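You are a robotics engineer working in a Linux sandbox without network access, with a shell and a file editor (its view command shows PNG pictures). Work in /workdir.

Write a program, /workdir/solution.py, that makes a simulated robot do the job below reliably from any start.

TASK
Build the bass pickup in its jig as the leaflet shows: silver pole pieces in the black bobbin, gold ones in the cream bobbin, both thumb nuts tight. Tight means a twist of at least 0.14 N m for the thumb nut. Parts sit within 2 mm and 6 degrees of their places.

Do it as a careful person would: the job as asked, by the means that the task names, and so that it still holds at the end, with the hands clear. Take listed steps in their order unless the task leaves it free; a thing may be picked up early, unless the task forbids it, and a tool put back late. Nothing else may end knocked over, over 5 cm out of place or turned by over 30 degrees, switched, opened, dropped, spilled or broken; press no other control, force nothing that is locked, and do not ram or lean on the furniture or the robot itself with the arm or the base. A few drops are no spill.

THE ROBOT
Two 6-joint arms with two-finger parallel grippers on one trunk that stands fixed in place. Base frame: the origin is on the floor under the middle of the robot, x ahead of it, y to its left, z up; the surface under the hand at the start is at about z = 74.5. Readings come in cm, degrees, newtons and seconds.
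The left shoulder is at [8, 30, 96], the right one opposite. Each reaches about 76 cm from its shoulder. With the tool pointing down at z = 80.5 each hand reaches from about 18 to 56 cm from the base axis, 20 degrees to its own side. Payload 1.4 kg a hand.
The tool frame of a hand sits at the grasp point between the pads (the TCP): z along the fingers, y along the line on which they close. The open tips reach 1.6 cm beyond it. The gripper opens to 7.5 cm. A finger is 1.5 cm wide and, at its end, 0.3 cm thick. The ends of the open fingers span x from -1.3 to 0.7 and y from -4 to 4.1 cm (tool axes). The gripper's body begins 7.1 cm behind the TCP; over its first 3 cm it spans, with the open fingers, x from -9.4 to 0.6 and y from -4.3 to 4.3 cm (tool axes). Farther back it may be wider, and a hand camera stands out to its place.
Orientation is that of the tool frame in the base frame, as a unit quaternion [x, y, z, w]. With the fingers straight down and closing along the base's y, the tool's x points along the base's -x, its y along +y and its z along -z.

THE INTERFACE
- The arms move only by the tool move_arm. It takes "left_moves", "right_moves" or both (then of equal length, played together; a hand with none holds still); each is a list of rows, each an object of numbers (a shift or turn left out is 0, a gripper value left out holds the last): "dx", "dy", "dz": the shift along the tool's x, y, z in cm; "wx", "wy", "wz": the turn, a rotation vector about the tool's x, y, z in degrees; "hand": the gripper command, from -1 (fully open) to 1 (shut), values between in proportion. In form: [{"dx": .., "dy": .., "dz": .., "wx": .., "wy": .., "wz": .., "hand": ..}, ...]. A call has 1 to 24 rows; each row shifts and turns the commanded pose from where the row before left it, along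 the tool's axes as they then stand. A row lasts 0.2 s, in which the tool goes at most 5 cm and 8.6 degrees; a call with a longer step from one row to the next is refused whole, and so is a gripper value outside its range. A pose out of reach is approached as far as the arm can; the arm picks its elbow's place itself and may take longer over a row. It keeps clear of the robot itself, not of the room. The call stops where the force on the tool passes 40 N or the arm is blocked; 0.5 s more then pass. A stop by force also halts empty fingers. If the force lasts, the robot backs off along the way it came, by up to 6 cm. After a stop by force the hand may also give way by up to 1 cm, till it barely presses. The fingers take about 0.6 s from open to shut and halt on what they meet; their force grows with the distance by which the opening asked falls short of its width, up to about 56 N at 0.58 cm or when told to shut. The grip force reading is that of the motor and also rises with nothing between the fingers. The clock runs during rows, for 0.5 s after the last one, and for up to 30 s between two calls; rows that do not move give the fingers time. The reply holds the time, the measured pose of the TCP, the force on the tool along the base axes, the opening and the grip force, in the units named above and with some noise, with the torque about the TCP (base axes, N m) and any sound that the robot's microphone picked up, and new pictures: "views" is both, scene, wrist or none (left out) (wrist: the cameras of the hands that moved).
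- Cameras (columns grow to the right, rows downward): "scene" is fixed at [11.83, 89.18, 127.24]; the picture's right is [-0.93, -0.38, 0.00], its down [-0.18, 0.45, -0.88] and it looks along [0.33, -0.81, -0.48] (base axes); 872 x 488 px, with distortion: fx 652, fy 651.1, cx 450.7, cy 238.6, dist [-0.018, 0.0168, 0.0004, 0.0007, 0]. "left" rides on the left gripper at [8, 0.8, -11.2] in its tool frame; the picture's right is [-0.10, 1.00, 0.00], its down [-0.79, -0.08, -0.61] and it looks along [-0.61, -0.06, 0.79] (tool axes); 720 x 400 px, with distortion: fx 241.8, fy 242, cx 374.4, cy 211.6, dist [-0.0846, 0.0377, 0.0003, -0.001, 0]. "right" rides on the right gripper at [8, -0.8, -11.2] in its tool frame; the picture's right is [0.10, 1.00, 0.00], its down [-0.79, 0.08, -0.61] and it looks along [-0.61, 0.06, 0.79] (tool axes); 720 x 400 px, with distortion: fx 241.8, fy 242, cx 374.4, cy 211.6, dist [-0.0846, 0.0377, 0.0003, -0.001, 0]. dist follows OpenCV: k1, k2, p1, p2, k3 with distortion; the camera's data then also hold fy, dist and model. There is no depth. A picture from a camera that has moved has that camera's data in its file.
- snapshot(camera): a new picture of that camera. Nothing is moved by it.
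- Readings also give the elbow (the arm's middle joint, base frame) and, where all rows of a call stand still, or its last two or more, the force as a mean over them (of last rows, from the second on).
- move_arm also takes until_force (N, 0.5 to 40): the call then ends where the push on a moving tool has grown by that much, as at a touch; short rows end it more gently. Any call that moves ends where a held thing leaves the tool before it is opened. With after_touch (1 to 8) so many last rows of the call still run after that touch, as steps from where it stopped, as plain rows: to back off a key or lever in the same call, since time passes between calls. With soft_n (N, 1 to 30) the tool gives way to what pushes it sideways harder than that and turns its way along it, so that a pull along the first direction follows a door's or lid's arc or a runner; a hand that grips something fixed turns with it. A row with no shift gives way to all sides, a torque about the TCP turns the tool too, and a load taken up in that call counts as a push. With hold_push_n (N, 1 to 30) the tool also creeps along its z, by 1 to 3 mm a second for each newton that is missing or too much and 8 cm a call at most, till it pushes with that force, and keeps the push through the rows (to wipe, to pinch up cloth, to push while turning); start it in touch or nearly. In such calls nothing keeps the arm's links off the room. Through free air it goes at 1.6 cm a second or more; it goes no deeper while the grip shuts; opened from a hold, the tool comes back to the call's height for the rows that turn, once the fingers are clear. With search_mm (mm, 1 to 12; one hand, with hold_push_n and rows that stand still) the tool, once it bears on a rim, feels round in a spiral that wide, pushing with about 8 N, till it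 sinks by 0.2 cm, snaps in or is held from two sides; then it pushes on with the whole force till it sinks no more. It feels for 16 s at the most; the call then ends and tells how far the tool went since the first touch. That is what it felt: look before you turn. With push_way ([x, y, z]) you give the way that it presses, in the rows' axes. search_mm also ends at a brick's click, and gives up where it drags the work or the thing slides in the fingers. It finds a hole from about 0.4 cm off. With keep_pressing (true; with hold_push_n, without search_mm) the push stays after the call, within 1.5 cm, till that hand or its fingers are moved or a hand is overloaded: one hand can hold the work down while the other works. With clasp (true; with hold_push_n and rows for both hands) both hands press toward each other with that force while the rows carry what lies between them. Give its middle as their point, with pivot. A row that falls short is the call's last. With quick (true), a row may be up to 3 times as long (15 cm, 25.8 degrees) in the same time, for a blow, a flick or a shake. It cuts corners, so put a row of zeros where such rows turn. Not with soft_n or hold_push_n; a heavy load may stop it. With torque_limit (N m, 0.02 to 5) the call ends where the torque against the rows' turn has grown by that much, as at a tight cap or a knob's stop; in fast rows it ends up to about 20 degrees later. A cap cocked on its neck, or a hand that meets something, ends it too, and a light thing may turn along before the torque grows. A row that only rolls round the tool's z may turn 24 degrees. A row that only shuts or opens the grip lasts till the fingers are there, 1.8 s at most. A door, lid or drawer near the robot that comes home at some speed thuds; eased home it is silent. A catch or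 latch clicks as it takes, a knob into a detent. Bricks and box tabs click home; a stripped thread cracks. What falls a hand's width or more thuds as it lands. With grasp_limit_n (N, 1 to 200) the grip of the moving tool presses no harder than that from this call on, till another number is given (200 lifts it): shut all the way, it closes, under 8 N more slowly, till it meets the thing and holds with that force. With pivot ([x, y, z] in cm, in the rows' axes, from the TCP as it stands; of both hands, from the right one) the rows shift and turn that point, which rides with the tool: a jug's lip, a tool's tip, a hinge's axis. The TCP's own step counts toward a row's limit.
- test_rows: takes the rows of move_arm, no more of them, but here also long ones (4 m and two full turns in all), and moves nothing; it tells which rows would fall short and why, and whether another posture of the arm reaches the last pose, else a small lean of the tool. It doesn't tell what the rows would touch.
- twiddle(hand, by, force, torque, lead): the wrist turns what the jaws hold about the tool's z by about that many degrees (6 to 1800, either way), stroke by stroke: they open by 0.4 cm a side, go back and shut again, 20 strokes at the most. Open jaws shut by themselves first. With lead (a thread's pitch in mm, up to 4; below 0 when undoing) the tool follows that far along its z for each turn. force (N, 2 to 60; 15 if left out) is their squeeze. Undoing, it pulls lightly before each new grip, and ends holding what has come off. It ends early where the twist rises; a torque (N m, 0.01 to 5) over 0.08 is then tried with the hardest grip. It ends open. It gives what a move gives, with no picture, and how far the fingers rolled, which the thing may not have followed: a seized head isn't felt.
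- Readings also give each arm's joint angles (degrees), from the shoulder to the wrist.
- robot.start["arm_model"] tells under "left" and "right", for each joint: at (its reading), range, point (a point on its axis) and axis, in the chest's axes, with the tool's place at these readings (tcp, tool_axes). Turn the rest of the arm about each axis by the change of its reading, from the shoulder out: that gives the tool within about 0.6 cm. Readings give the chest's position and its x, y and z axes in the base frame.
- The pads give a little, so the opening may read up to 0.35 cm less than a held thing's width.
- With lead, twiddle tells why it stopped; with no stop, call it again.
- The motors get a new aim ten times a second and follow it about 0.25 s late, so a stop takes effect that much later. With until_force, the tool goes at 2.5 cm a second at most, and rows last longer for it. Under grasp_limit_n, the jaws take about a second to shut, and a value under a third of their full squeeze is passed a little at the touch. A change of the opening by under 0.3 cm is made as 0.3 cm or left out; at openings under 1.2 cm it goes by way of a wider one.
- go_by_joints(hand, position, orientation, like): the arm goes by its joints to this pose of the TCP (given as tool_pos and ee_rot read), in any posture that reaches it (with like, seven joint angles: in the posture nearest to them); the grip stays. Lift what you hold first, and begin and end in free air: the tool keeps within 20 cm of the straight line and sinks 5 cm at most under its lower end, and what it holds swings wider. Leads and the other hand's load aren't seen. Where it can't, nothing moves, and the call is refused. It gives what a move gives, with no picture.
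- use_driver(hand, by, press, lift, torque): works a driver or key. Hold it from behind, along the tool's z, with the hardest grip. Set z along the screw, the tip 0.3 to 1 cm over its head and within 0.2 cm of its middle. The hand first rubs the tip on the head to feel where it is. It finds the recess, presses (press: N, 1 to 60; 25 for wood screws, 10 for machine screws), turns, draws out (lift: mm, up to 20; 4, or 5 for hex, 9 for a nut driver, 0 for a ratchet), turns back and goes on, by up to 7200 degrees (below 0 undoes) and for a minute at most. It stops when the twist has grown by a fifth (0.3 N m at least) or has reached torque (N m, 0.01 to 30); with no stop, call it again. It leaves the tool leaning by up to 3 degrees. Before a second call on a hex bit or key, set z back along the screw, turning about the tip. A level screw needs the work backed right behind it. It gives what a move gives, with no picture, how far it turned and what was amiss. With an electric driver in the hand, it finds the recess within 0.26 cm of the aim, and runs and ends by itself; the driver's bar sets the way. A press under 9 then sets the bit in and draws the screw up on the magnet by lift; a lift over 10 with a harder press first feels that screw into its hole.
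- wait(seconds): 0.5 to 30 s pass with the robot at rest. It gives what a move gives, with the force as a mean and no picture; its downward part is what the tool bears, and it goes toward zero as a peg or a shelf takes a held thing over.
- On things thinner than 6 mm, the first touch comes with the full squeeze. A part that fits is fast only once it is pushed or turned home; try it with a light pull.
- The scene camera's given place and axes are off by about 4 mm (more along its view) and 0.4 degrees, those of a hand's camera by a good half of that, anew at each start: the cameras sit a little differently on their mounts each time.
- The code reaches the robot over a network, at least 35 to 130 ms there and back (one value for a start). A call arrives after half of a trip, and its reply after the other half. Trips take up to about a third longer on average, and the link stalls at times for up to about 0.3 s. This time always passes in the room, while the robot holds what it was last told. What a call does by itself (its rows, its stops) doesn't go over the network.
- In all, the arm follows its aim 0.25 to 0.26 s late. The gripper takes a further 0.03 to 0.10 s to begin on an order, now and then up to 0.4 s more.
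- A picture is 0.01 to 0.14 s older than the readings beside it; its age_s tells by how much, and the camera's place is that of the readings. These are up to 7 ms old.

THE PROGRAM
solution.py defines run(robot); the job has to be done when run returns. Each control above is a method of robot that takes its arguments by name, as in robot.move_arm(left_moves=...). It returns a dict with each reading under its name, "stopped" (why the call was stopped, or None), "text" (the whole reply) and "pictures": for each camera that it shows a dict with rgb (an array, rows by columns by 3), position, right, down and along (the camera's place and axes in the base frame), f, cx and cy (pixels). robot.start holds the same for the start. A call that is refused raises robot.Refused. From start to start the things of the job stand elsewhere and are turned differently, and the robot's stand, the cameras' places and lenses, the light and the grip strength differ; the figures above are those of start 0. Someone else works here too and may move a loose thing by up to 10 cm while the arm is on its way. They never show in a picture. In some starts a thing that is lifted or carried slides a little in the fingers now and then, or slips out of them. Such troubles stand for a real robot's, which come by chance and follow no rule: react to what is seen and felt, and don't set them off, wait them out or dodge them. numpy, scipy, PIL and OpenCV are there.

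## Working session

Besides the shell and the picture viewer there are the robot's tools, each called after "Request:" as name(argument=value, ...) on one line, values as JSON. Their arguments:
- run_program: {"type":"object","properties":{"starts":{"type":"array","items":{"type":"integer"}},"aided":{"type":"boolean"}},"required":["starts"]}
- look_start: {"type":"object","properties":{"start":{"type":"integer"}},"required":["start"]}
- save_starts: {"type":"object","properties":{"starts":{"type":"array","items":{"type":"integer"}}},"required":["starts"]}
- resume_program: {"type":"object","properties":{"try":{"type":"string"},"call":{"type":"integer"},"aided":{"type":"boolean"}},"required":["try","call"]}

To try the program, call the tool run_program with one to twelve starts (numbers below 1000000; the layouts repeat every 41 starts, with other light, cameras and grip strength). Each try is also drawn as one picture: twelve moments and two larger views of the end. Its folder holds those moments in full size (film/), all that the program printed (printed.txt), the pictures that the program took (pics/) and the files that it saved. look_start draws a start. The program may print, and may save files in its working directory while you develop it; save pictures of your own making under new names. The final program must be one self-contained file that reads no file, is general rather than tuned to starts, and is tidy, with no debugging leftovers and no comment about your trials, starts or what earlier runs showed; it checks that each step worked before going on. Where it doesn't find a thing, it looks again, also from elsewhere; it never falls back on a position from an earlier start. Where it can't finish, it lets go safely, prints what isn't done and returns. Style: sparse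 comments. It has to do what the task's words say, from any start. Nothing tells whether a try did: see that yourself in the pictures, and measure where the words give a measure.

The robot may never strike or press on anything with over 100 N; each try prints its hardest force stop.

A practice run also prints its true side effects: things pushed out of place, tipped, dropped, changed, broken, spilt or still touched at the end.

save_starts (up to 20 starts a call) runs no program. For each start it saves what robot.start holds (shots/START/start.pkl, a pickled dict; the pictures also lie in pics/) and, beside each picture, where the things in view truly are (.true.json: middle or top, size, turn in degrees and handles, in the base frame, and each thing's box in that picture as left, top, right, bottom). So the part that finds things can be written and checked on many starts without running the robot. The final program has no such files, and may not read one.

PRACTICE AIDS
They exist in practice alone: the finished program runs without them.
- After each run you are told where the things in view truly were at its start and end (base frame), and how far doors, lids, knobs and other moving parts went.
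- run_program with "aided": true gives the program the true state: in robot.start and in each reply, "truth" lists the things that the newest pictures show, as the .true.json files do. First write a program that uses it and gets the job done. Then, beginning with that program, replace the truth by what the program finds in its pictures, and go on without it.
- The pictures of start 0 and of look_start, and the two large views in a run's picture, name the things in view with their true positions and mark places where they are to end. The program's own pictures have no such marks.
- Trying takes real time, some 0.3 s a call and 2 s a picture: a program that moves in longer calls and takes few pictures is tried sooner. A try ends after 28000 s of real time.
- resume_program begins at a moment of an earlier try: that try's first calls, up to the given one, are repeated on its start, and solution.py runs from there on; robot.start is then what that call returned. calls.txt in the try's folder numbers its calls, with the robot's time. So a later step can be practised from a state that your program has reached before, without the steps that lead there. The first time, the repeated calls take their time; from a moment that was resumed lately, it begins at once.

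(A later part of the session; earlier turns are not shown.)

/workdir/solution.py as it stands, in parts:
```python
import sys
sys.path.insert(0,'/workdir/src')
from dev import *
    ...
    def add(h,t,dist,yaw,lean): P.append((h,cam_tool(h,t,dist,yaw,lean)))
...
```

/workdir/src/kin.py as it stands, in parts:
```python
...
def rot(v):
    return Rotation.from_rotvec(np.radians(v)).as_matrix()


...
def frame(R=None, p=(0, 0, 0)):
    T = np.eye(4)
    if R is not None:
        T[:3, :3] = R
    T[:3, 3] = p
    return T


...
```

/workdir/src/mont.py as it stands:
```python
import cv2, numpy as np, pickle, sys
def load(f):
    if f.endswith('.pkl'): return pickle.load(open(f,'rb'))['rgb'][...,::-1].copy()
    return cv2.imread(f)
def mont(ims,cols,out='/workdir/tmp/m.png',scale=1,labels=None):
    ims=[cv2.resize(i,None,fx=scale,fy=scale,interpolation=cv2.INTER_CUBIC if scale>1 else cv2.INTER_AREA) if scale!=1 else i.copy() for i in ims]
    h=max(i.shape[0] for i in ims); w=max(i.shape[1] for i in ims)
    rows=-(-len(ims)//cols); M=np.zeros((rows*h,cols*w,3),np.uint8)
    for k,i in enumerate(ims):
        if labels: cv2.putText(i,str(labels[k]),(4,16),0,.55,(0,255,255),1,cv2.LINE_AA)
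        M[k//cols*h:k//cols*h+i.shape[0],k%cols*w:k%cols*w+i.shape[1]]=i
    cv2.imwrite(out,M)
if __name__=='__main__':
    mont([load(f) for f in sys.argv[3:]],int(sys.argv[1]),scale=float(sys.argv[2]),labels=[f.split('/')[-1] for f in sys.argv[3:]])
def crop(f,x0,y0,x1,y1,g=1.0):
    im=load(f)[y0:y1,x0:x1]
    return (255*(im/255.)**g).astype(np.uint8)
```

View /workdir/tmp/m.png

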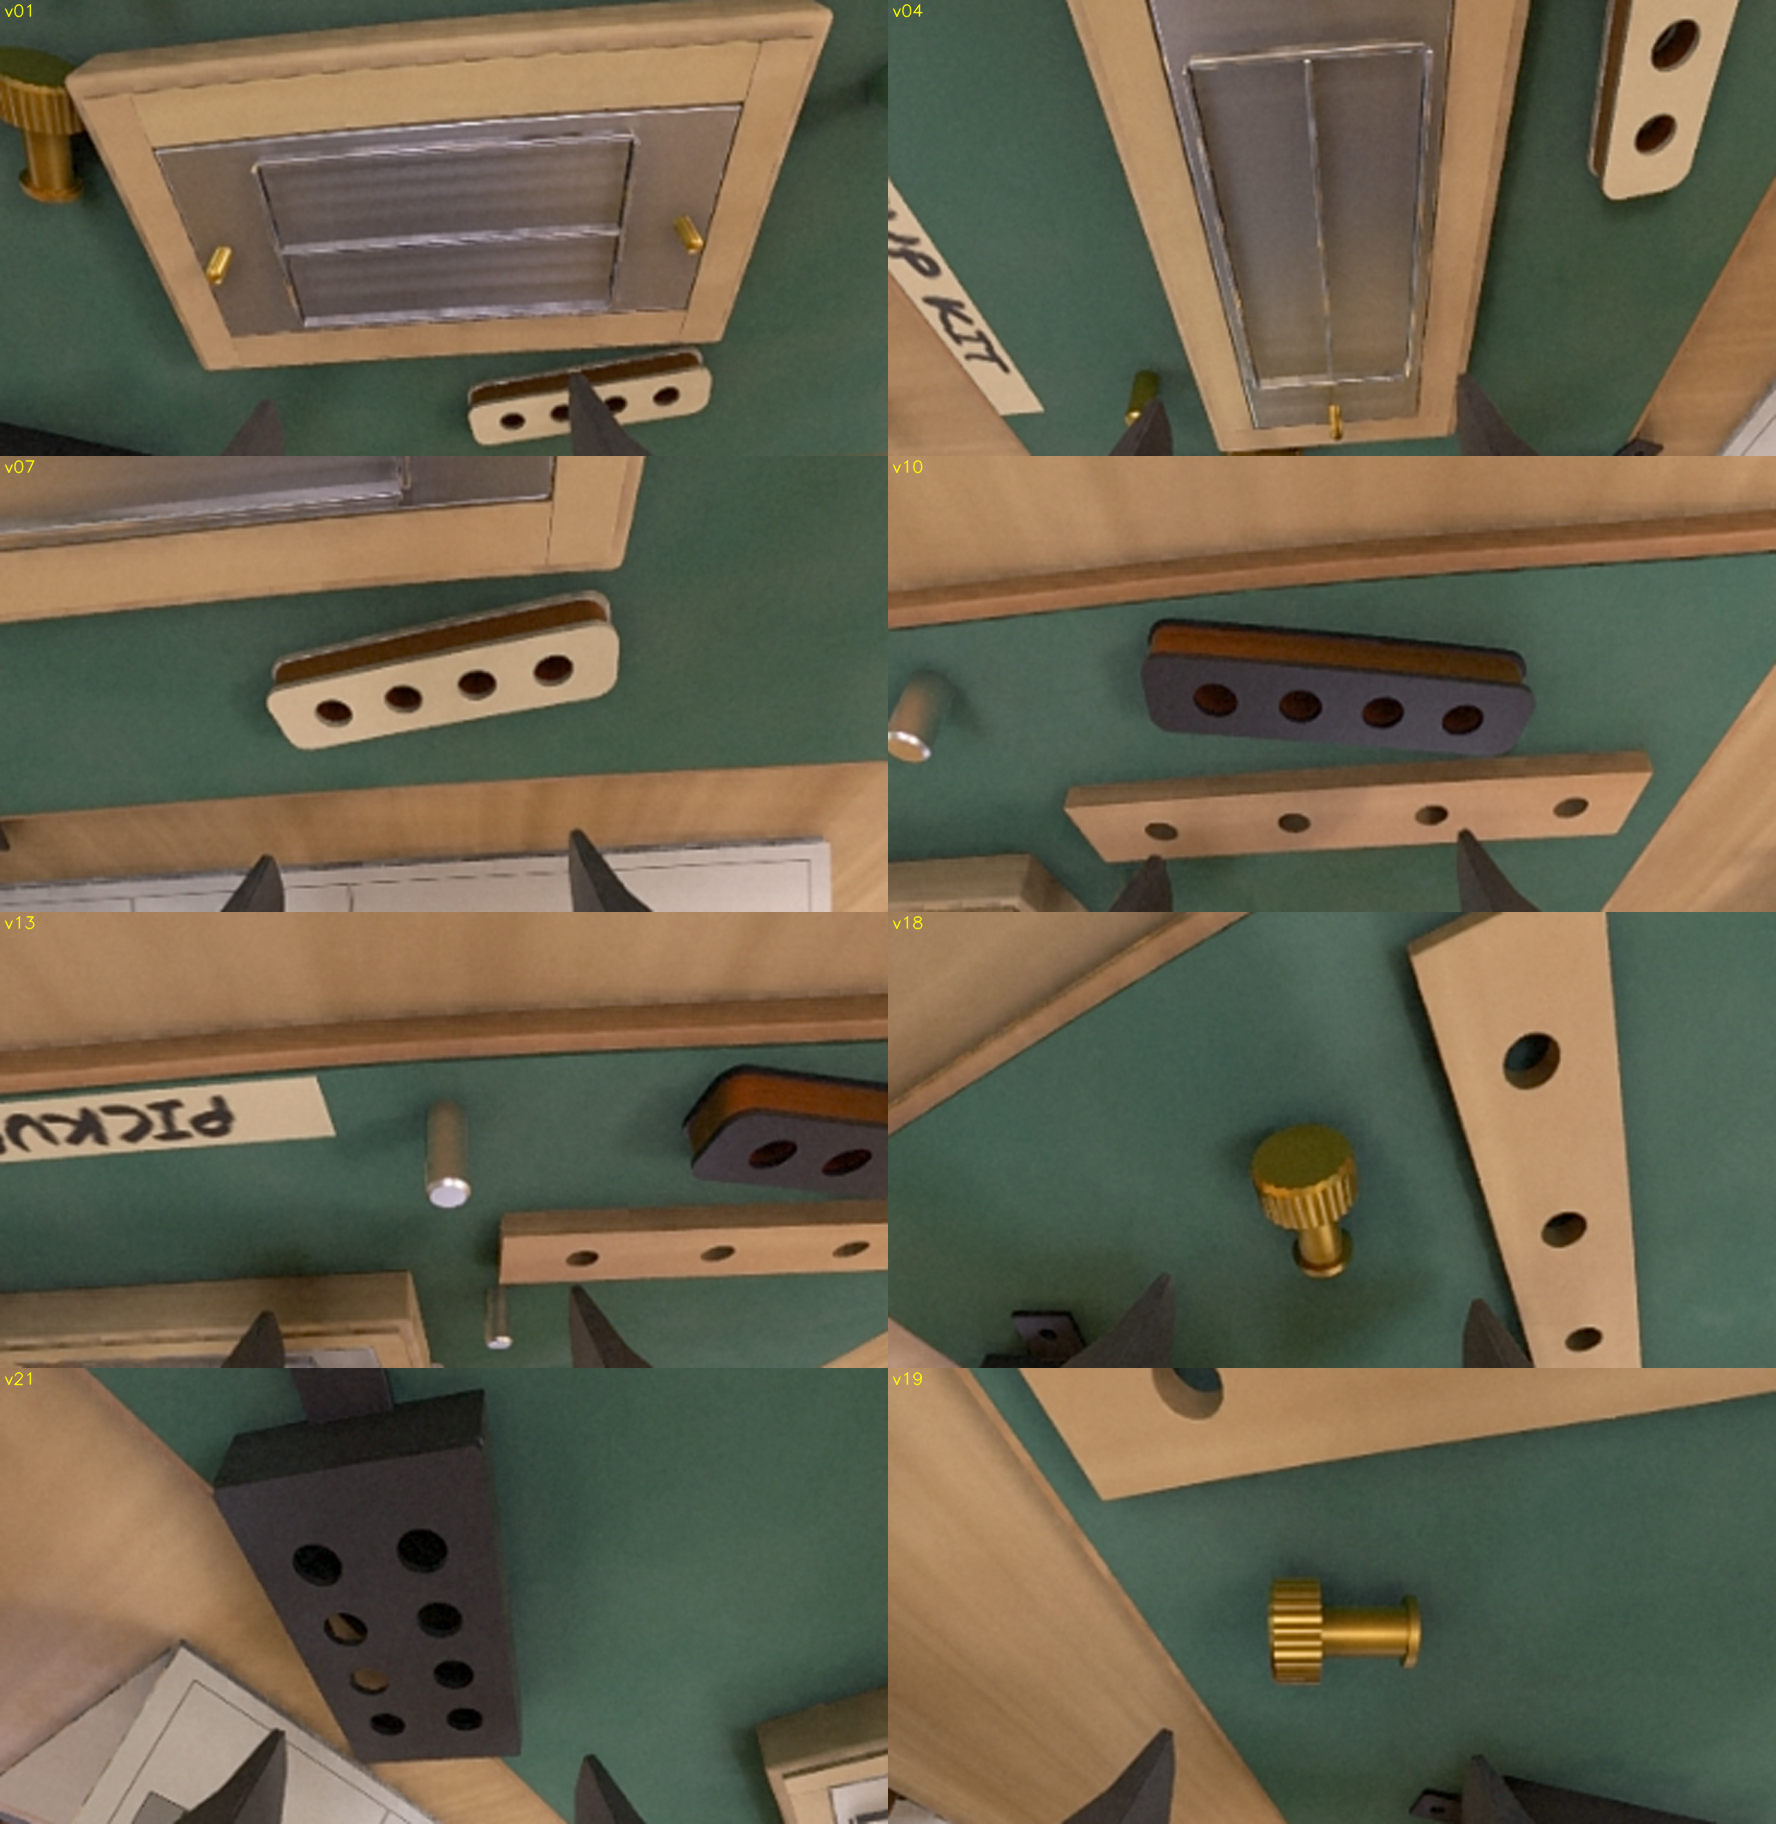

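```bash
cd /workdir; cat > src/cam.py <<'E'
import cv2
from kin import *


class View:
    """A picture with its lens; T is the camera's pose in the frame that the caller works in."""

    def __init__(self, pic):
        self.rgb = pic["rgb"]
        self.h, self.w = self.rgb.shape[:2]
        self.f = np.array([pic["f"], pic.get("fy", pic["f"])])
        self.c = np.array([pic["cx"], pic["cy"]])
        self.dist = np.array(pic.get("dist", np.zeros(5)), float)
        R = np.array([pic["right"], pic["down"], pic["along"]], float).T
        self.given = frame(Rotation.from_matrix(R).as_matrix(), pic["position"])
        self.T = self.given.copy()

    def pixels(self, Q):
        z = np.maximum(Q[..., 2], 0.3)
        x, y = np.clip(Q[..., 0] / z, -2.2, 2.2), np.clip(Q[..., 1] / z, -2.2, 2.2)
        k1, k2, p1, p2, k3 = self.dist
        r2 = x * x + y * y
        g = 1 + r2 * (k1 + r2 * (k2 + r2 * k3))
        u = x * g + 2 * p1 * x * y + p2 * (r2 + 2 * x * x)
        v = y * g + p1 * (r2 + 2 * y * y) + 2 * p2 * x * y
        return np.where((Q[..., 2] > 0.3)[..., None], np.stack([u, v], -1) * self.f + self.c, -1e4)

    def project(self, P, T=None):
        T = self.T if T is None else T
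        return self.pixels((np.asarray(P, float) - T[:3, 3]) @ T[:3, :3])

    def rays(self, uv):
        K = np.array([[self.f[0], 0, self.c[0]], [0, self.f[1], self.c[1]], [0, 0, 1]])
        stop = (cv2.TERM_CRITERIA_COUNT, 30, 0)
        n = cv2.undistortPointsIter(np.asarray(uv, float).reshape(-1, 1, 2), K, self.dist, None, None, stop)[:, 0]
        d = np.c_[n, np.ones(len(n))] @ self.T[:3, :3].T
        return d / np.linalg.norm(d, axis=1, keepdims=True)

    def on_plane(self, uv, z):
        d = self.rays(uv)
        return self.T[:3, 3] + d * ((z - self.T[2, 3]) / d[:, 2])[:, None]

    def sample(self, img, uv):
        uv = np.asarray(uv, np.float32)
        m = uv.reshape(-1, uv.shape[-2], 2) if uv.ndim > 2 else uv[None]
        out = cv2.remap(img, m[..., 0], m[..., 1], cv2.INTER_LINEAR, borderMode=cv2.BORDER_REPLICATE)
        return out.reshape(uv.shape[:-1] + img.shape[2:])
E
cat > tmp/r1.py <<'E'
import sys; sys.path.insert(0,'/workdir/src')
from cam import *; from mont import *
import pickle
np.set_printoptions(precision=2,suppress=True,linewidth=200)
v=View(pickle.load(open('runs/006_start0/v01.pkl','rb')))
uv=np.array([[604,73],[39,114],[161,281],[540,270.]])
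P=np.array([[-13.5,31,75.4],[-13.5,-31,75.4],[13.5,-31,75.4],[13.5,31,75.4]])
from scipy.optimize import least_squares
T0=frame(None,(-49.5,-10,0))@v.given
def mk(x): return T0@frame(rot(x[:3]),x[3:])
r=least_squares(lambda x:(v.project(P,mk(x))-uv).ravel(),np.zeros(6)); print(r.x,r.fun)
v.T=mk(r.x)
for z,nm in ((76.2,'a'),):
    ys,xs=np.meshgrid(np.arange(33,-33,-.04),np.arange(16,-16,-.04))
    im=v.sample(v.rgb,v.project(np.stack([xs,ys,0*xs+z],-1)))[...,::-1].copy()
    for y in range(-32,33,2): cv2.line(im,(int((33-y)/.04),0),(int((33-y)/.04),12),(0,255,255)); cv2.putText(im,str(y),(int((33-y)/.04)-10,26),0,.45,(0,255,255))
    for x in range(-14,15,2): cv2.line(im,(0,int((16-x)/.04)),(12,int((16-x)/.04)),(0,255,255)); cv2.putText(im,str(x),(14,int((16-x)/.04)+4),0,.45,(0,255,255))
    cv2.imwrite('tmp/m.png',im)
print(v.on_plane([[438,152],[475,150],[513,149],[550,147],[111,174],[143,172],[174,170],[205,168],[416,140],[571,133],[564,160],[417,166]],76.2))
print(v.on_plane([[248,178],[391,173],[393,237],[275,242]],77.7))
print(v.on_plane([[241,101],[378,88],[378,106],[247,118]],75.4))
E
python3 tmp/r1.py
```

```text
[-1.41  0.22 -1.73  0.36 -0.49 -0.51] [-0.39 -1.06 -0.16 -2.16  3.19  2.91 -1.76  1.99]
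[[ -6.27  14.07  76.2 ]
 [ -6.29  18.32  76.2 ]
 [ -6.2   22.73  76.2 ]
 [ -6.23  27.02  76.2 ]
 [ -6.32 -27.17  76.2 ]
 [ -6.33 -22.85  76.2 ]
 [ -6.31 -18.58  76.2 ]
 [ -6.26 -14.35  76.2 ]
 [ -7.77  11.54  76.2 ]
 [ -7.7   29.01  76.2 ]
 [ -4.6   29.11  76.2 ]
 [ -4.74  11.67  76.2 ]]
[[-5.06 -8.23 77.7 ]
 [-4.57  8.56 77.7 ]
 [ 4.08  8.48 77.7 ]
 [ 4.11 -7.36 77.7 ]]
[[-13.31  -7.69  75.4 ]
 [-13.35   7.62  75.4 ]
 [-11.55   7.51  75.4 ]
 [-11.48  -7.54  75.4 ]]
```

View /workdir/tmp/m.png

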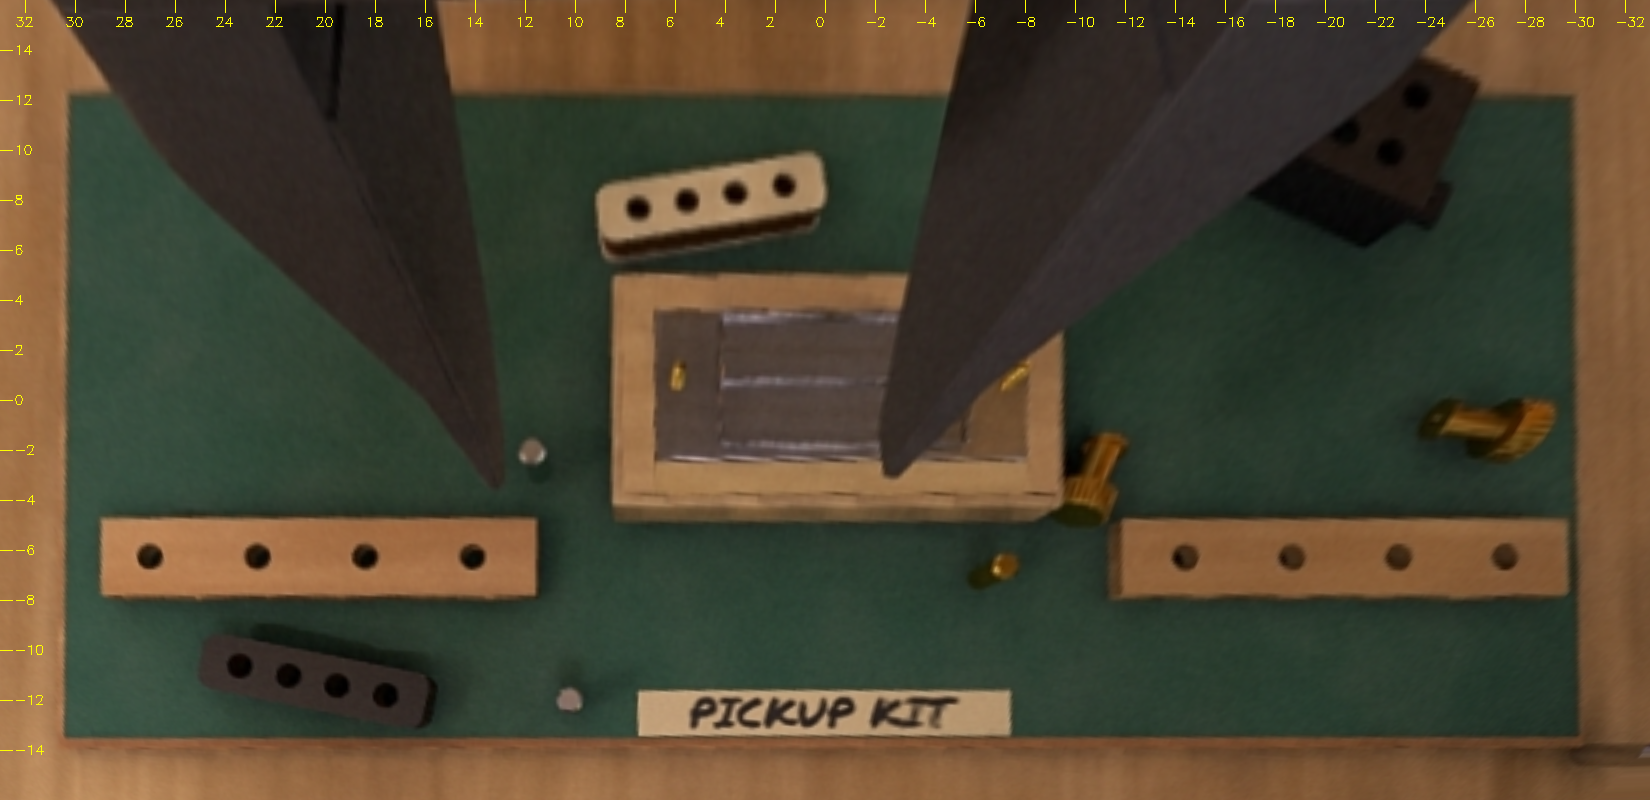

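```bash
cd /workdir/runs/007_start0; python3 - <<'E'
import sys; sys.path.insert(0,'/workdir/src')
from mont import *
ims=[crop('v02.pkl',470,0,650,130,.75),crop('v06.pkl',180,0,360,130,.75),crop('v05.pkl',280,0,460,130,.75),crop('v26.pkl',280,20,460,150,.75),crop('v11.pkl',150,0,330,130,.75),crop('v22.pkl',250,40,430,170,.6)]
mont(ims,2,scale=4.5)
E
```

```text
(no output)
```

View /workdir/tmp/m.png

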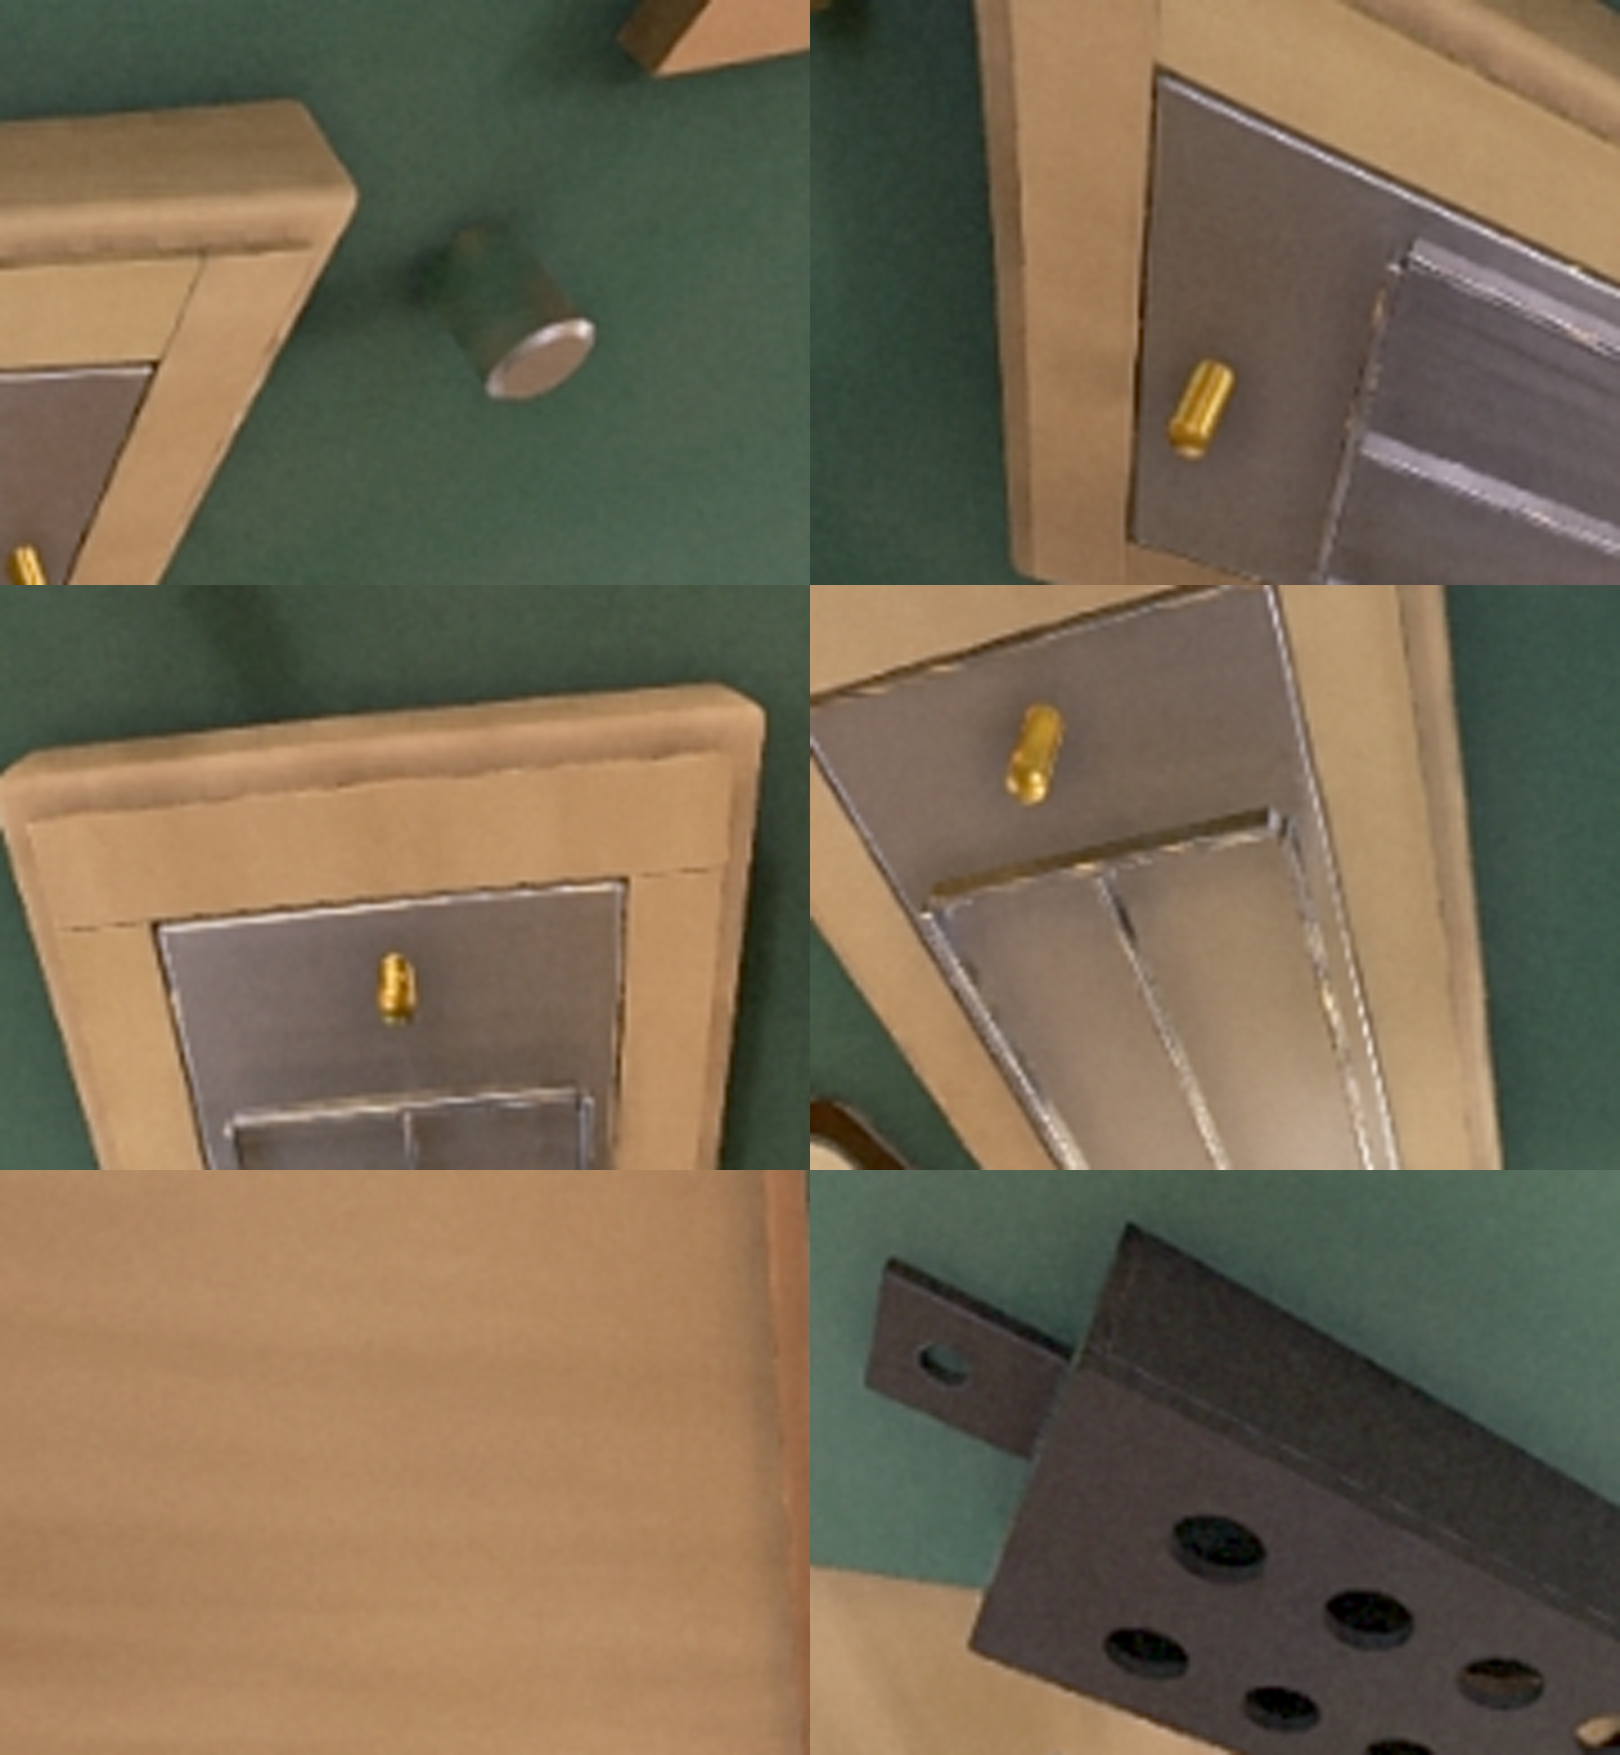

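```bash
cd /workdir; python3 - <<'E'
import sys; sys.path.insert(0,'/workdir/src')
from mont import *
ims=[];lab=[]
for i,c in [(30,'scene'),(30,'left'),(30,'right'),(8,'left'),(11,'left'),(13,'right'),(16,'left'),(20,'left'),(22,'right'),(27,'left'),(31,'left'),(34,'right'),(35,'right'),(37,'left'),(38,'right')]:
    ims.append(cv2.resize(cv2.imread(f'shots/{i}/pics/000_{c}.png'),(576,320),interpolation=cv2.INTER_AREA)); lab.append(f'{i}{c}')
mont(ims,3,labels=lab)
E
```

```text
(no output)
```

View /workdir/tmp/m.png

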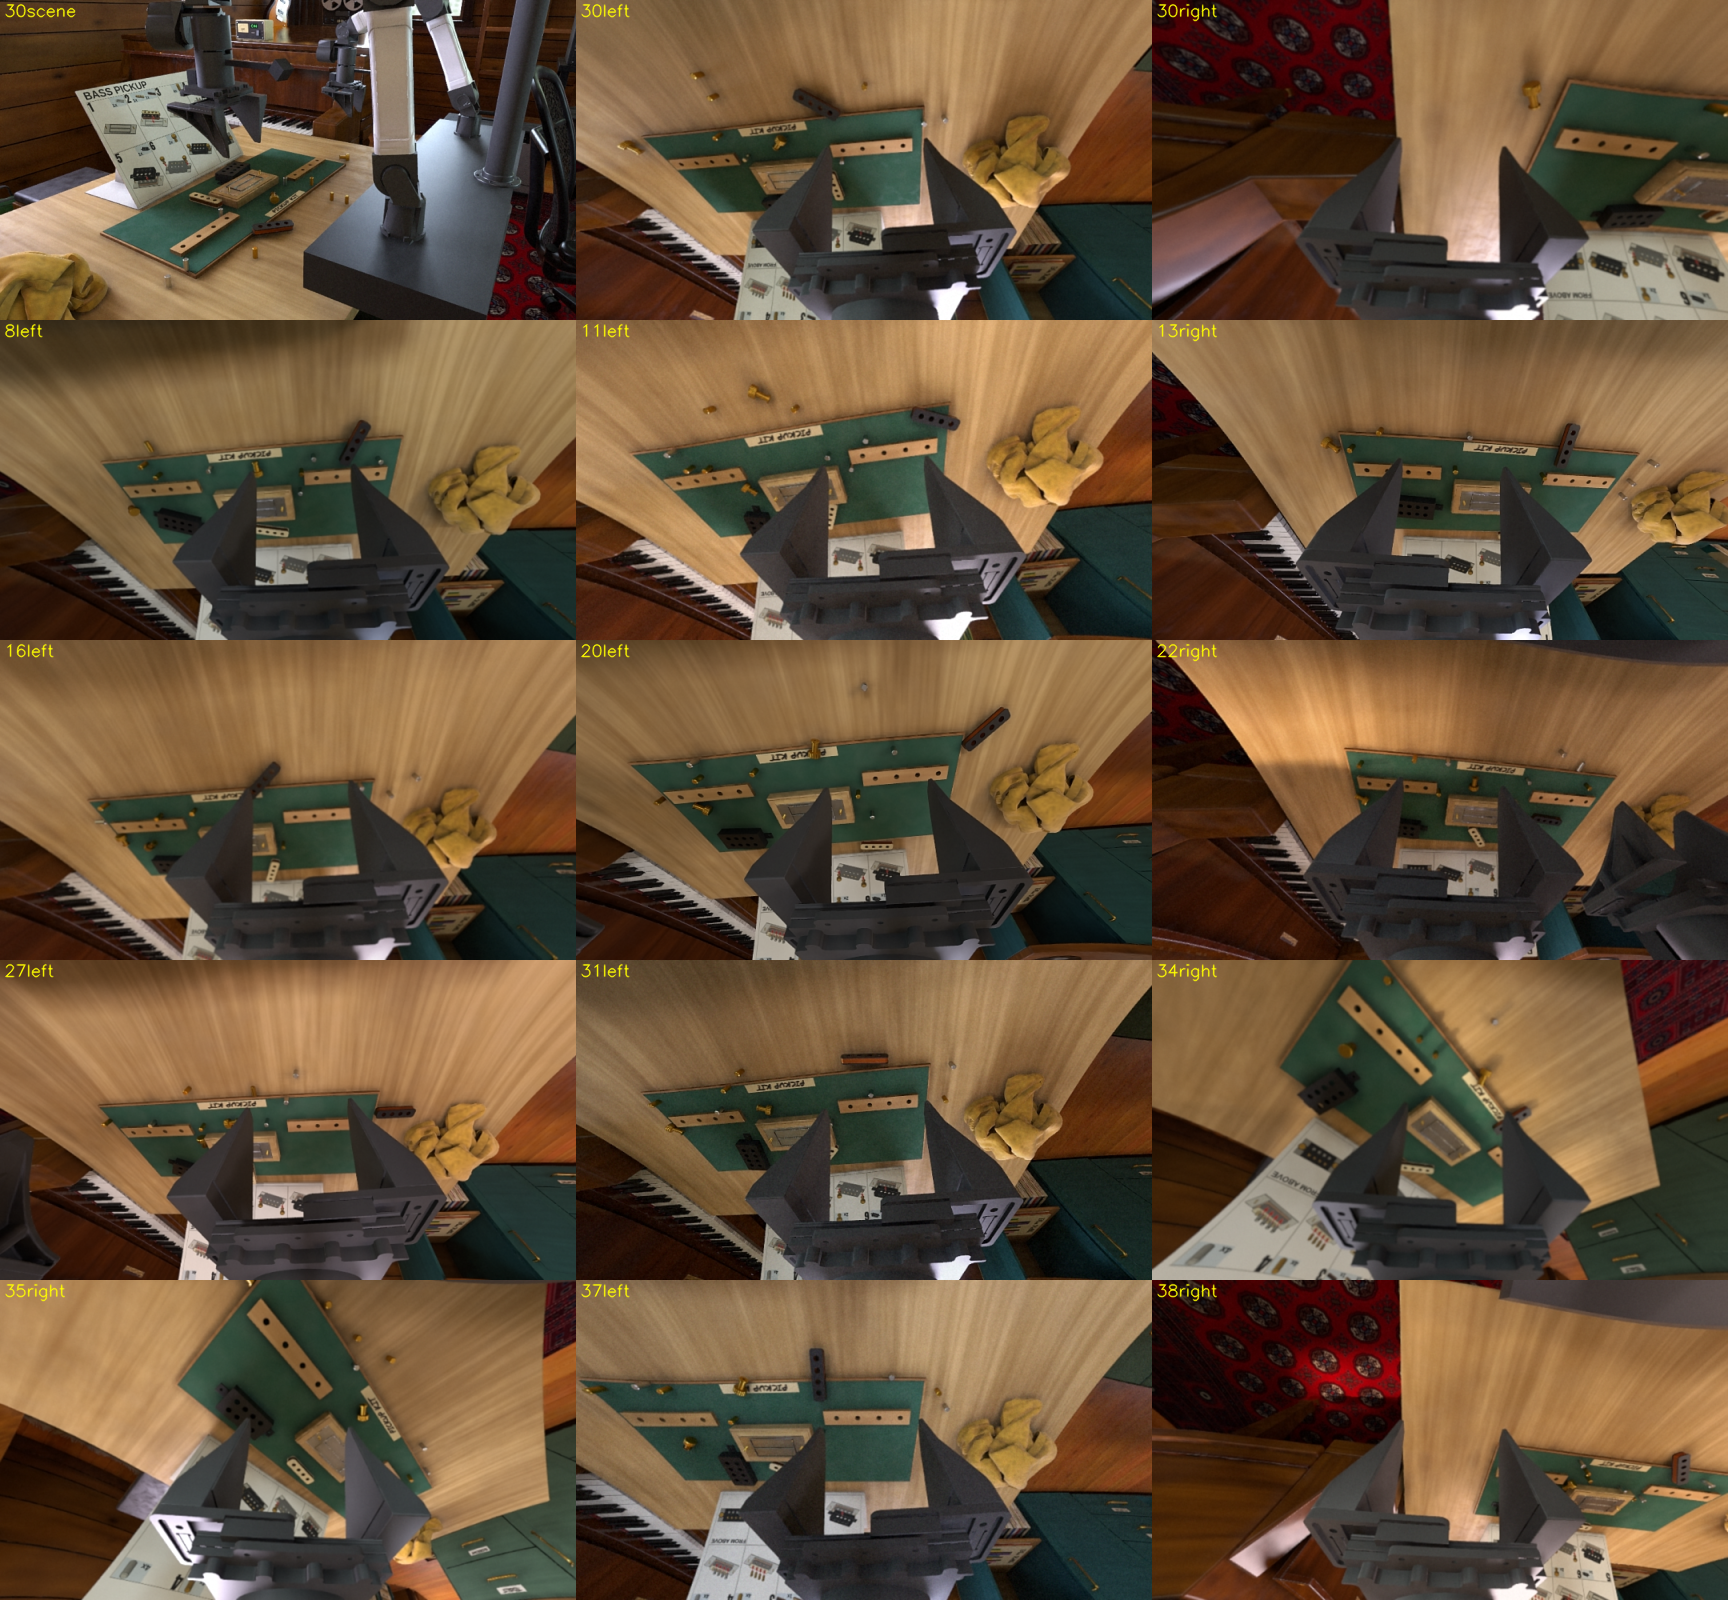

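```bash
cd /workdir; cat > src/edges.py <<'E'
from cam import *


def unit(v):
    v = np.asarray(v, float)
    return v / np.maximum(np.linalg.norm(v, axis=-1, keepdims=True), 1e-9)


def move(T, P):
    return np.asarray(P, float) @ T[:3, :3].T + T[:3, 3]


def segment(a, b, out, step=0.4, margin=0.15):
    """Edge samples as rows of (point, tangent, outward direction)."""
    a, b = np.asarray(a, float), np.asarray(b, float)
    length = np.linalg.norm(b - a)
    n = max(2, int(length / step))
    m = min(margin / length, 0.3)
    P = a + np.linspace(m, 1 - m, n)[:, None] * (b - a)
    return np.stack([P, np.tile((b - a) / length, (n, 1)), np.tile(out, (n, 1))], 1)


def rectangle(x0, x1, y0, y1, z, sign=1.0, step=0.4):
    return np.concatenate([segment((x0, y0, z), (x0, y1, z), (-sign, 0, 0), step), segment((x1, y0, z), (x1, y1, z), (sign, 0, 0), step),
                           segment((x0, y0, z), (x1, y0, z), (0, -sign, 0), step), segment((x0, y1, z), (x1, y1, z), (0, sign, 0), step)])


def circle(centre, r, n=20, sign=1.0):
    a = np.linspace(0, 2 * np.pi, n, endpoint=False)
    d = np.stack([np.cos(a), np.sin(a), 0 * a], 1)
    return np.stack([centre + r * d, d[:, [1, 0, 2]] * [-1, 1, 0], sign * d], 1)


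def box_outline(eye, lo, hi, r=0.0, step=0.4):
    """The silhouette of a box whose edges are rounded by r."""
    ends = np.array([np.add(lo, r), np.subtract(hi, r)])
    out = []
    for k in range(3):
        i, j = (k + 1) % 3, (k + 2) % 3
        for si in (0, 1):
            for sj in (0, 1):
                if ((eye[i] - ends[si, i]) * (2 * si - 1) > 0) == ((eye[j] - ends[sj, j]) * (2 * sj - 1) > 0):
                    continue
                a, b, o = ends[0].copy(), ends[1].copy(), np.zeros(3)
                a[i] = b[i] = ends[si, i]
                a[j] = b[j] = ends[sj, j]
                o[i], o[j] = 2 * si - 1, 2 * sj - 1
                n = unit(np.cross(b - a, a - eye))
                n *= np.sign(n @ o)
                out.append(segment(a + r * n, b + r * n, n, step))
    return np.concatenate(out)


def hits_box(eye, P, lo, hi, upto=1.0):
    d = P - eye
    d = np.where(np.abs(d) < 1e-9, 1e-9, d)
    a, b = (np.asarray(lo) - eye) / d, (np.asarray(hi) - eye) / d
    near, far = np.minimum(a, b).max(-1), np.maximum(a, b).min(-1)
    return (near < far) & (far > 0) & (near < upto)


def greenness(c):
    return (c[..., 1] - c[..., 0]) / (c[..., 1] + c[..., 0] + 12.0)


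def is_felt(c):
    return (greenness(c) > 0.07) & (c[..., 1] > 0.88 * c[..., 2])


def is_wood(c):
    return (greenness(c) < 0.02) & (c[..., 0] > 1.2 * c[..., 2]) & (c[..., 0] > 45)


def felt_border(inner, outer):
    return is_felt(outer) & is_wood(inner)


def in_picture(view, E):
    uv = view.project(E[:, 0])
    t = view.project(E[:, 0] + 0.05 * E[:, 1]) - uv
    n = unit(t[:, ::-1] * [1, -1])
    n *= np.sign(((view.project(E[:, 0] + 0.05 * E[:, 2]) - uv) * n).sum(1))[:, None]
    ok = (uv > 4).all(1) & (uv < [view.w - 5, view.h - 5]).all(1) & (np.linalg.norm(t, axis=1) > 0.03)
    return uv, n, ok


def seek(view, uv, n, reach, gate=None, least=8.0):
    """Offsets along n to the strongest nearby edges, and their contrast."""
    s = np.arange(-reach - 2.5, reach + 2.51, 0.5)
    at = uv[:, None] + s[None, :, None] * n[:, None]
    side = 0.8 * n[:, None, ::-1] * [1, -1]
    prof = (view.sample(view.img, at) + view.sample(view.img, at + side) + view.sample(view.img, at - side)) / 3
    g = np.linalg.norm(prof[:, 6:-2] - prof[:, 2:-6], axis=2)
    mid = g[:, 1:-1]
    score = mid * (mid >= g[:, :-2]) * (mid > g[:, 2:]) * (mid > least)
    if gate is not None:
        score = score * gate(prof[:, :-10], prof[:, 10:])
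    k = np.argmax(np.sqrt(score) / (1 + (s[5:-5] / (0.7 * reach)) ** 2), 1)
    i = np.arange(len(k))
    a, b, c = g[i, k], g[i, k + 1], g[i, k + 2]
    return s[5:-5][k] + 0.25 * np.clip((a - c) / np.minimum(a - 2 * b + c, -1e-6), -1, 1), score[i, k]
E
sed -i 's/        self.h, self.w = self.rgb.shape\[:2\]/        self.img = cv2.GaussianBlur(self.rgb.astype(np.float32), (0, 0), 0.6)\n        self.h, self.w = self.rgb.shape[:2]/' src/cam.py
cat > tmp/ba.py <<'E'
import sys; sys.path.insert(0,'/workdir/src')
from edges import *; from mont import *
import pickle,glob
np.set_printoptions(precision=3,suppress=True,linewidth=200)
G=dict(fx0=-13.3,fx1=13.3,fy=30.8,lx0=-13.2,lx1=-11.4,ly=7.5,rx0=-7.6,rx1=-4.5,ry0=11.6,ry1=29.0,rz=76.1,hx=-6.05,h0=13.9,hp=4.2,hr=.53,jx=4.4,jy=8.5,jz=77.4,jr=.2,kx=4.1,ky=8.2,kz=77.7,px=2.82,py=6.92,pz=77.7)
def model(g,eye,fine=True):
    boxes=[((g['rx0'],g['ry0'],75.4),(g['rx1'],g['ry1'],g['rz']),0),((g['rx0'],-g['ry1'],75.4),(g['rx1'],-g['ry0'],g['rz']),0),((-g['jx'],-g['jy'],75.4),(g['jx'],g['jy'],g['jz']),g['jr']),((-g['kx'],-g['ky'],77.0),(g['kx'],g['ky'],g['kz']),0)]
    def seg(a,b,o,n):
        a,b=np.array(a,float),np.array(b,float); P=a+np.linspace(.03,.97,n)[:,None]*(b-a); return np.stack([P,np.tile(unit(b-a),(n,1)),np.tile(o,(n,1))],1)
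    parts=[(rectangle(g['fx0'],g['fx1'],-g['fy'],g['fy'],75.4,-1,.6),0),(rectangle(g['lx0'],g['lx1'],-g['ly'],g['ly'],75.4),0)]
    parts+=[(box_outline(eye,lo,hi,r),0) for lo,hi,r in boxes]
    if fine:
        parts+=[(circle(np.array([g['hx'],s*(g['h0']+k*g['hp']),g['rz']]),g['hr'],12),1) for s in (1,-1) for k in range(4)]
        parts+=[(rectangle(-g['px'],g['px'],-g['py'],g['py'],g['pz']),2)]
    E=np.concatenate([p for p,k in parts]); K=np.concatenate([np.full(len(p),k) for p,k in parts])
    return E,K,boxes
import edges
_seg=edges.segment
def fixseg(a,b,out,step=.4,margin=.15):
    a,b=np.asarray(a,float),np.asarray(b,float); L=np.linalg.norm(b-a)
    n=3 if L<1.2 else 5 if L<2.5 else 8 if L<4.5 else 20 if L<11 else 40 if L<20 else 60
    m=min(margin/L,.3); P=a+np.linspace(m,1-m,n)[:,None]*(b-a)
    return np.stack([P,np.tile((b-a)/L,(n,1)),np.tile(out,(n,1))],1)
edges.segment=fixseg
def measure(v,g,reach,fine):
    eye=v.T[:3,3]; E,K,boxes=model(g,eye,fine)
    uv,n,ok=in_picture(v,E)
    Q=E[:,0]+E[:,2]*.15
    for lo,hi,r in boxes: ok&=~(hits_box(eye,Q,lo,hi,5)&(K==0))
    off=np.zeros(len(E)); c=np.zeros(len(E))
    for k,gate in ((0,felt_border),(1,lambda i,o:is_wood(o)&(i[...,0]<.7*o[...,0])),(2,lambda i,o:is_wood(o)&(i[...,2]/i[...,0].clip(1)>o[...,2]/o[...,0].clip(1)+.1))):
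        m=ok&(K==k)
        if m.any(): off[m],c[m]=seek(v,uv[m],n[m],reach,gate)
    m=c>0
    return m,uv[m]+off[m,None]*n[m],n[m],E,K,off[m]
def step(T,x): return T@frame(rot(x[:3]),x[3:6])
def fit(v,g,reaches):
    for reach in reaches:
        m,q,n,E,K,_=measure(v,g,reach,reach<5); P=E[m,0]
        for it in range(4):
            f=lambda x:((v.project(P,step(v.T,x))-q)*n).sum(1)
            r=f(np.zeros(6)); J=np.stack([(f(np.eye(6)[i]*.01)-r)/.01 for i in range(6)],1)
            w=1/(1+(r/(reach*(.5 if it<2 else .2)))**2)
            v.T=step(v.T,-np.linalg.solve(J.T@(J*w[:,None])+np.diag([1,1,1,10,10,10])*reach,J.T@(w*r)))
    return m.sum(),np.median(np.abs(r))
if __name__=='__main__':
  V=[]
  for f in sorted(glob.glob('runs/00[67]_start0/v*.pkl')):
    p=pickle.load(open(f,'rb')); v=View(p); v.p=p; v.name=f[5:8]+f[-7:-4]; v.T=frame(None,(-49.5,-10,0))@v.given; v.T0=v.T.copy()
    n,e=fit(v,G,(40,30,20,12,8,5,3,3)); 
    if n>150 and e<1.0: V.append(v)
    else: print('drop',v.name,n,e)
  names=[k for k in G if k not in ('fy','fx0')]
  bias=np.zeros(3)
  for outer in range(5):
    H=np.zeros((len(names)+3,)*2); b=np.zeros(len(names)+3); store=[]
    for v in V:
        m,q,n,E,K,_=measure(v,G,3 if outer<3 else 2,True); eye=v.T[:3,3]
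        def f(x,g=None):
            P=E[m,0]
            if g is not None:
                E2=model(g,eye)[0]
                if len(E2)==len(E): P=E2[m,0]
            return ((v.project(P,step(v.T,x))-q)*n).sum(1)+bias[K[m]]
        r=f(np.zeros(6)); J=np.stack([(f(np.eye(6)[i]*.01)-r)/.01 for i in range(6)],1)
        Jg=np.stack([(f(np.zeros(6),{**G,k:G[k]+.002})-r)/.002 for k in names]+[(K[m]==i)*1. for i in range(3)],1)
        w=1/(1+(r/.4)**2); A=J.T@(J*w[:,None]); B=J.T@(Jg*w[:,None]); Ai=np.linalg.inv(A)
        H+=Jg.T@(Jg*w[:,None])-B.T@Ai@B; b+=Jg.T@(w*r)-B.T@Ai@(J.T@(w*r)); store.append((Ai,B,J.T@(w*r),np.median(abs(r))))
    d=-np.linalg.solve(H+np.eye(len(b))*5,b)
    for k,x in zip(names,d): G[k]+=x
    bias+=d[-3:]
    for v,(Ai,B,c,_) in zip(V,store): v.T=step(v.T,-Ai@(c+B@d))
    print(outer,np.mean([s[3] for s in store]),bias)
  print({k:round(float(x),3) for k,x in G.items()})
  pickle.dump((G,[(v.name,v.T,v.T0,v.p) for v in V]),open('tmp/ba.pkl','wb'))
  ims=[]
  for v in V[1::6]:
    m,q,n,E,K,off=measure(v,G,3,True); im=v.rgb[...,::-1].copy()
    for a,o in zip(q,off): cv2.circle(im,tuple(np.int32(a*8)),8,(0,255,0) if abs(o)<.6 else (0,0,255),-1,cv2.LINE_AA,3)
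    ims.append(im)
  mont(ims[:6],2)
E
time python3 tmp/ba.py
```

```text
drop 006v10 47 0.06349277325581065
drop 006v11 47 0.046208192076778606
drop 007v19 103 0.1277738804166991
drop 007v22 47 0.08525388727099477
0 0.35267919302899875 [ 0.05  -0.201 -0.12 ]
1 0.22890715445235701 [ 0.075 -0.222 -0.118]
2 0.19376675764253687 [ 0.094 -0.194 -0.097]
3 0.17635972516800366 [ 0.106 -0.183 -0.059]
4 0.1678153210720534 [ 0.113 -0.181 -0.026]
{'fx0': -13.3, 'fx1': 13.154, 'fy': 30.8, 'lx0': -13.142, 'lx1': -11.316, 'ly': 7.554, 'rx0': -7.573, 'rx1': -4.576, 'ry0': 11.602, 'ry1': 28.713, 'rz': 76.196, 'hx': -6.081, 'h0': 14.098, 'hp': 4.228, 'hr': 0.518, 'jx': 4.448, 'jy': 8.576, 'jz': 77.396, 'jr': 0.236, 'kx': 4.241, 'ky': 8.422, 'kz': 77.479, 'px': 2.85, 'py': 7.01, 'pz': 77.666}
real	0m16.654s
user	0m16.087s
sys	0m0.487s
```

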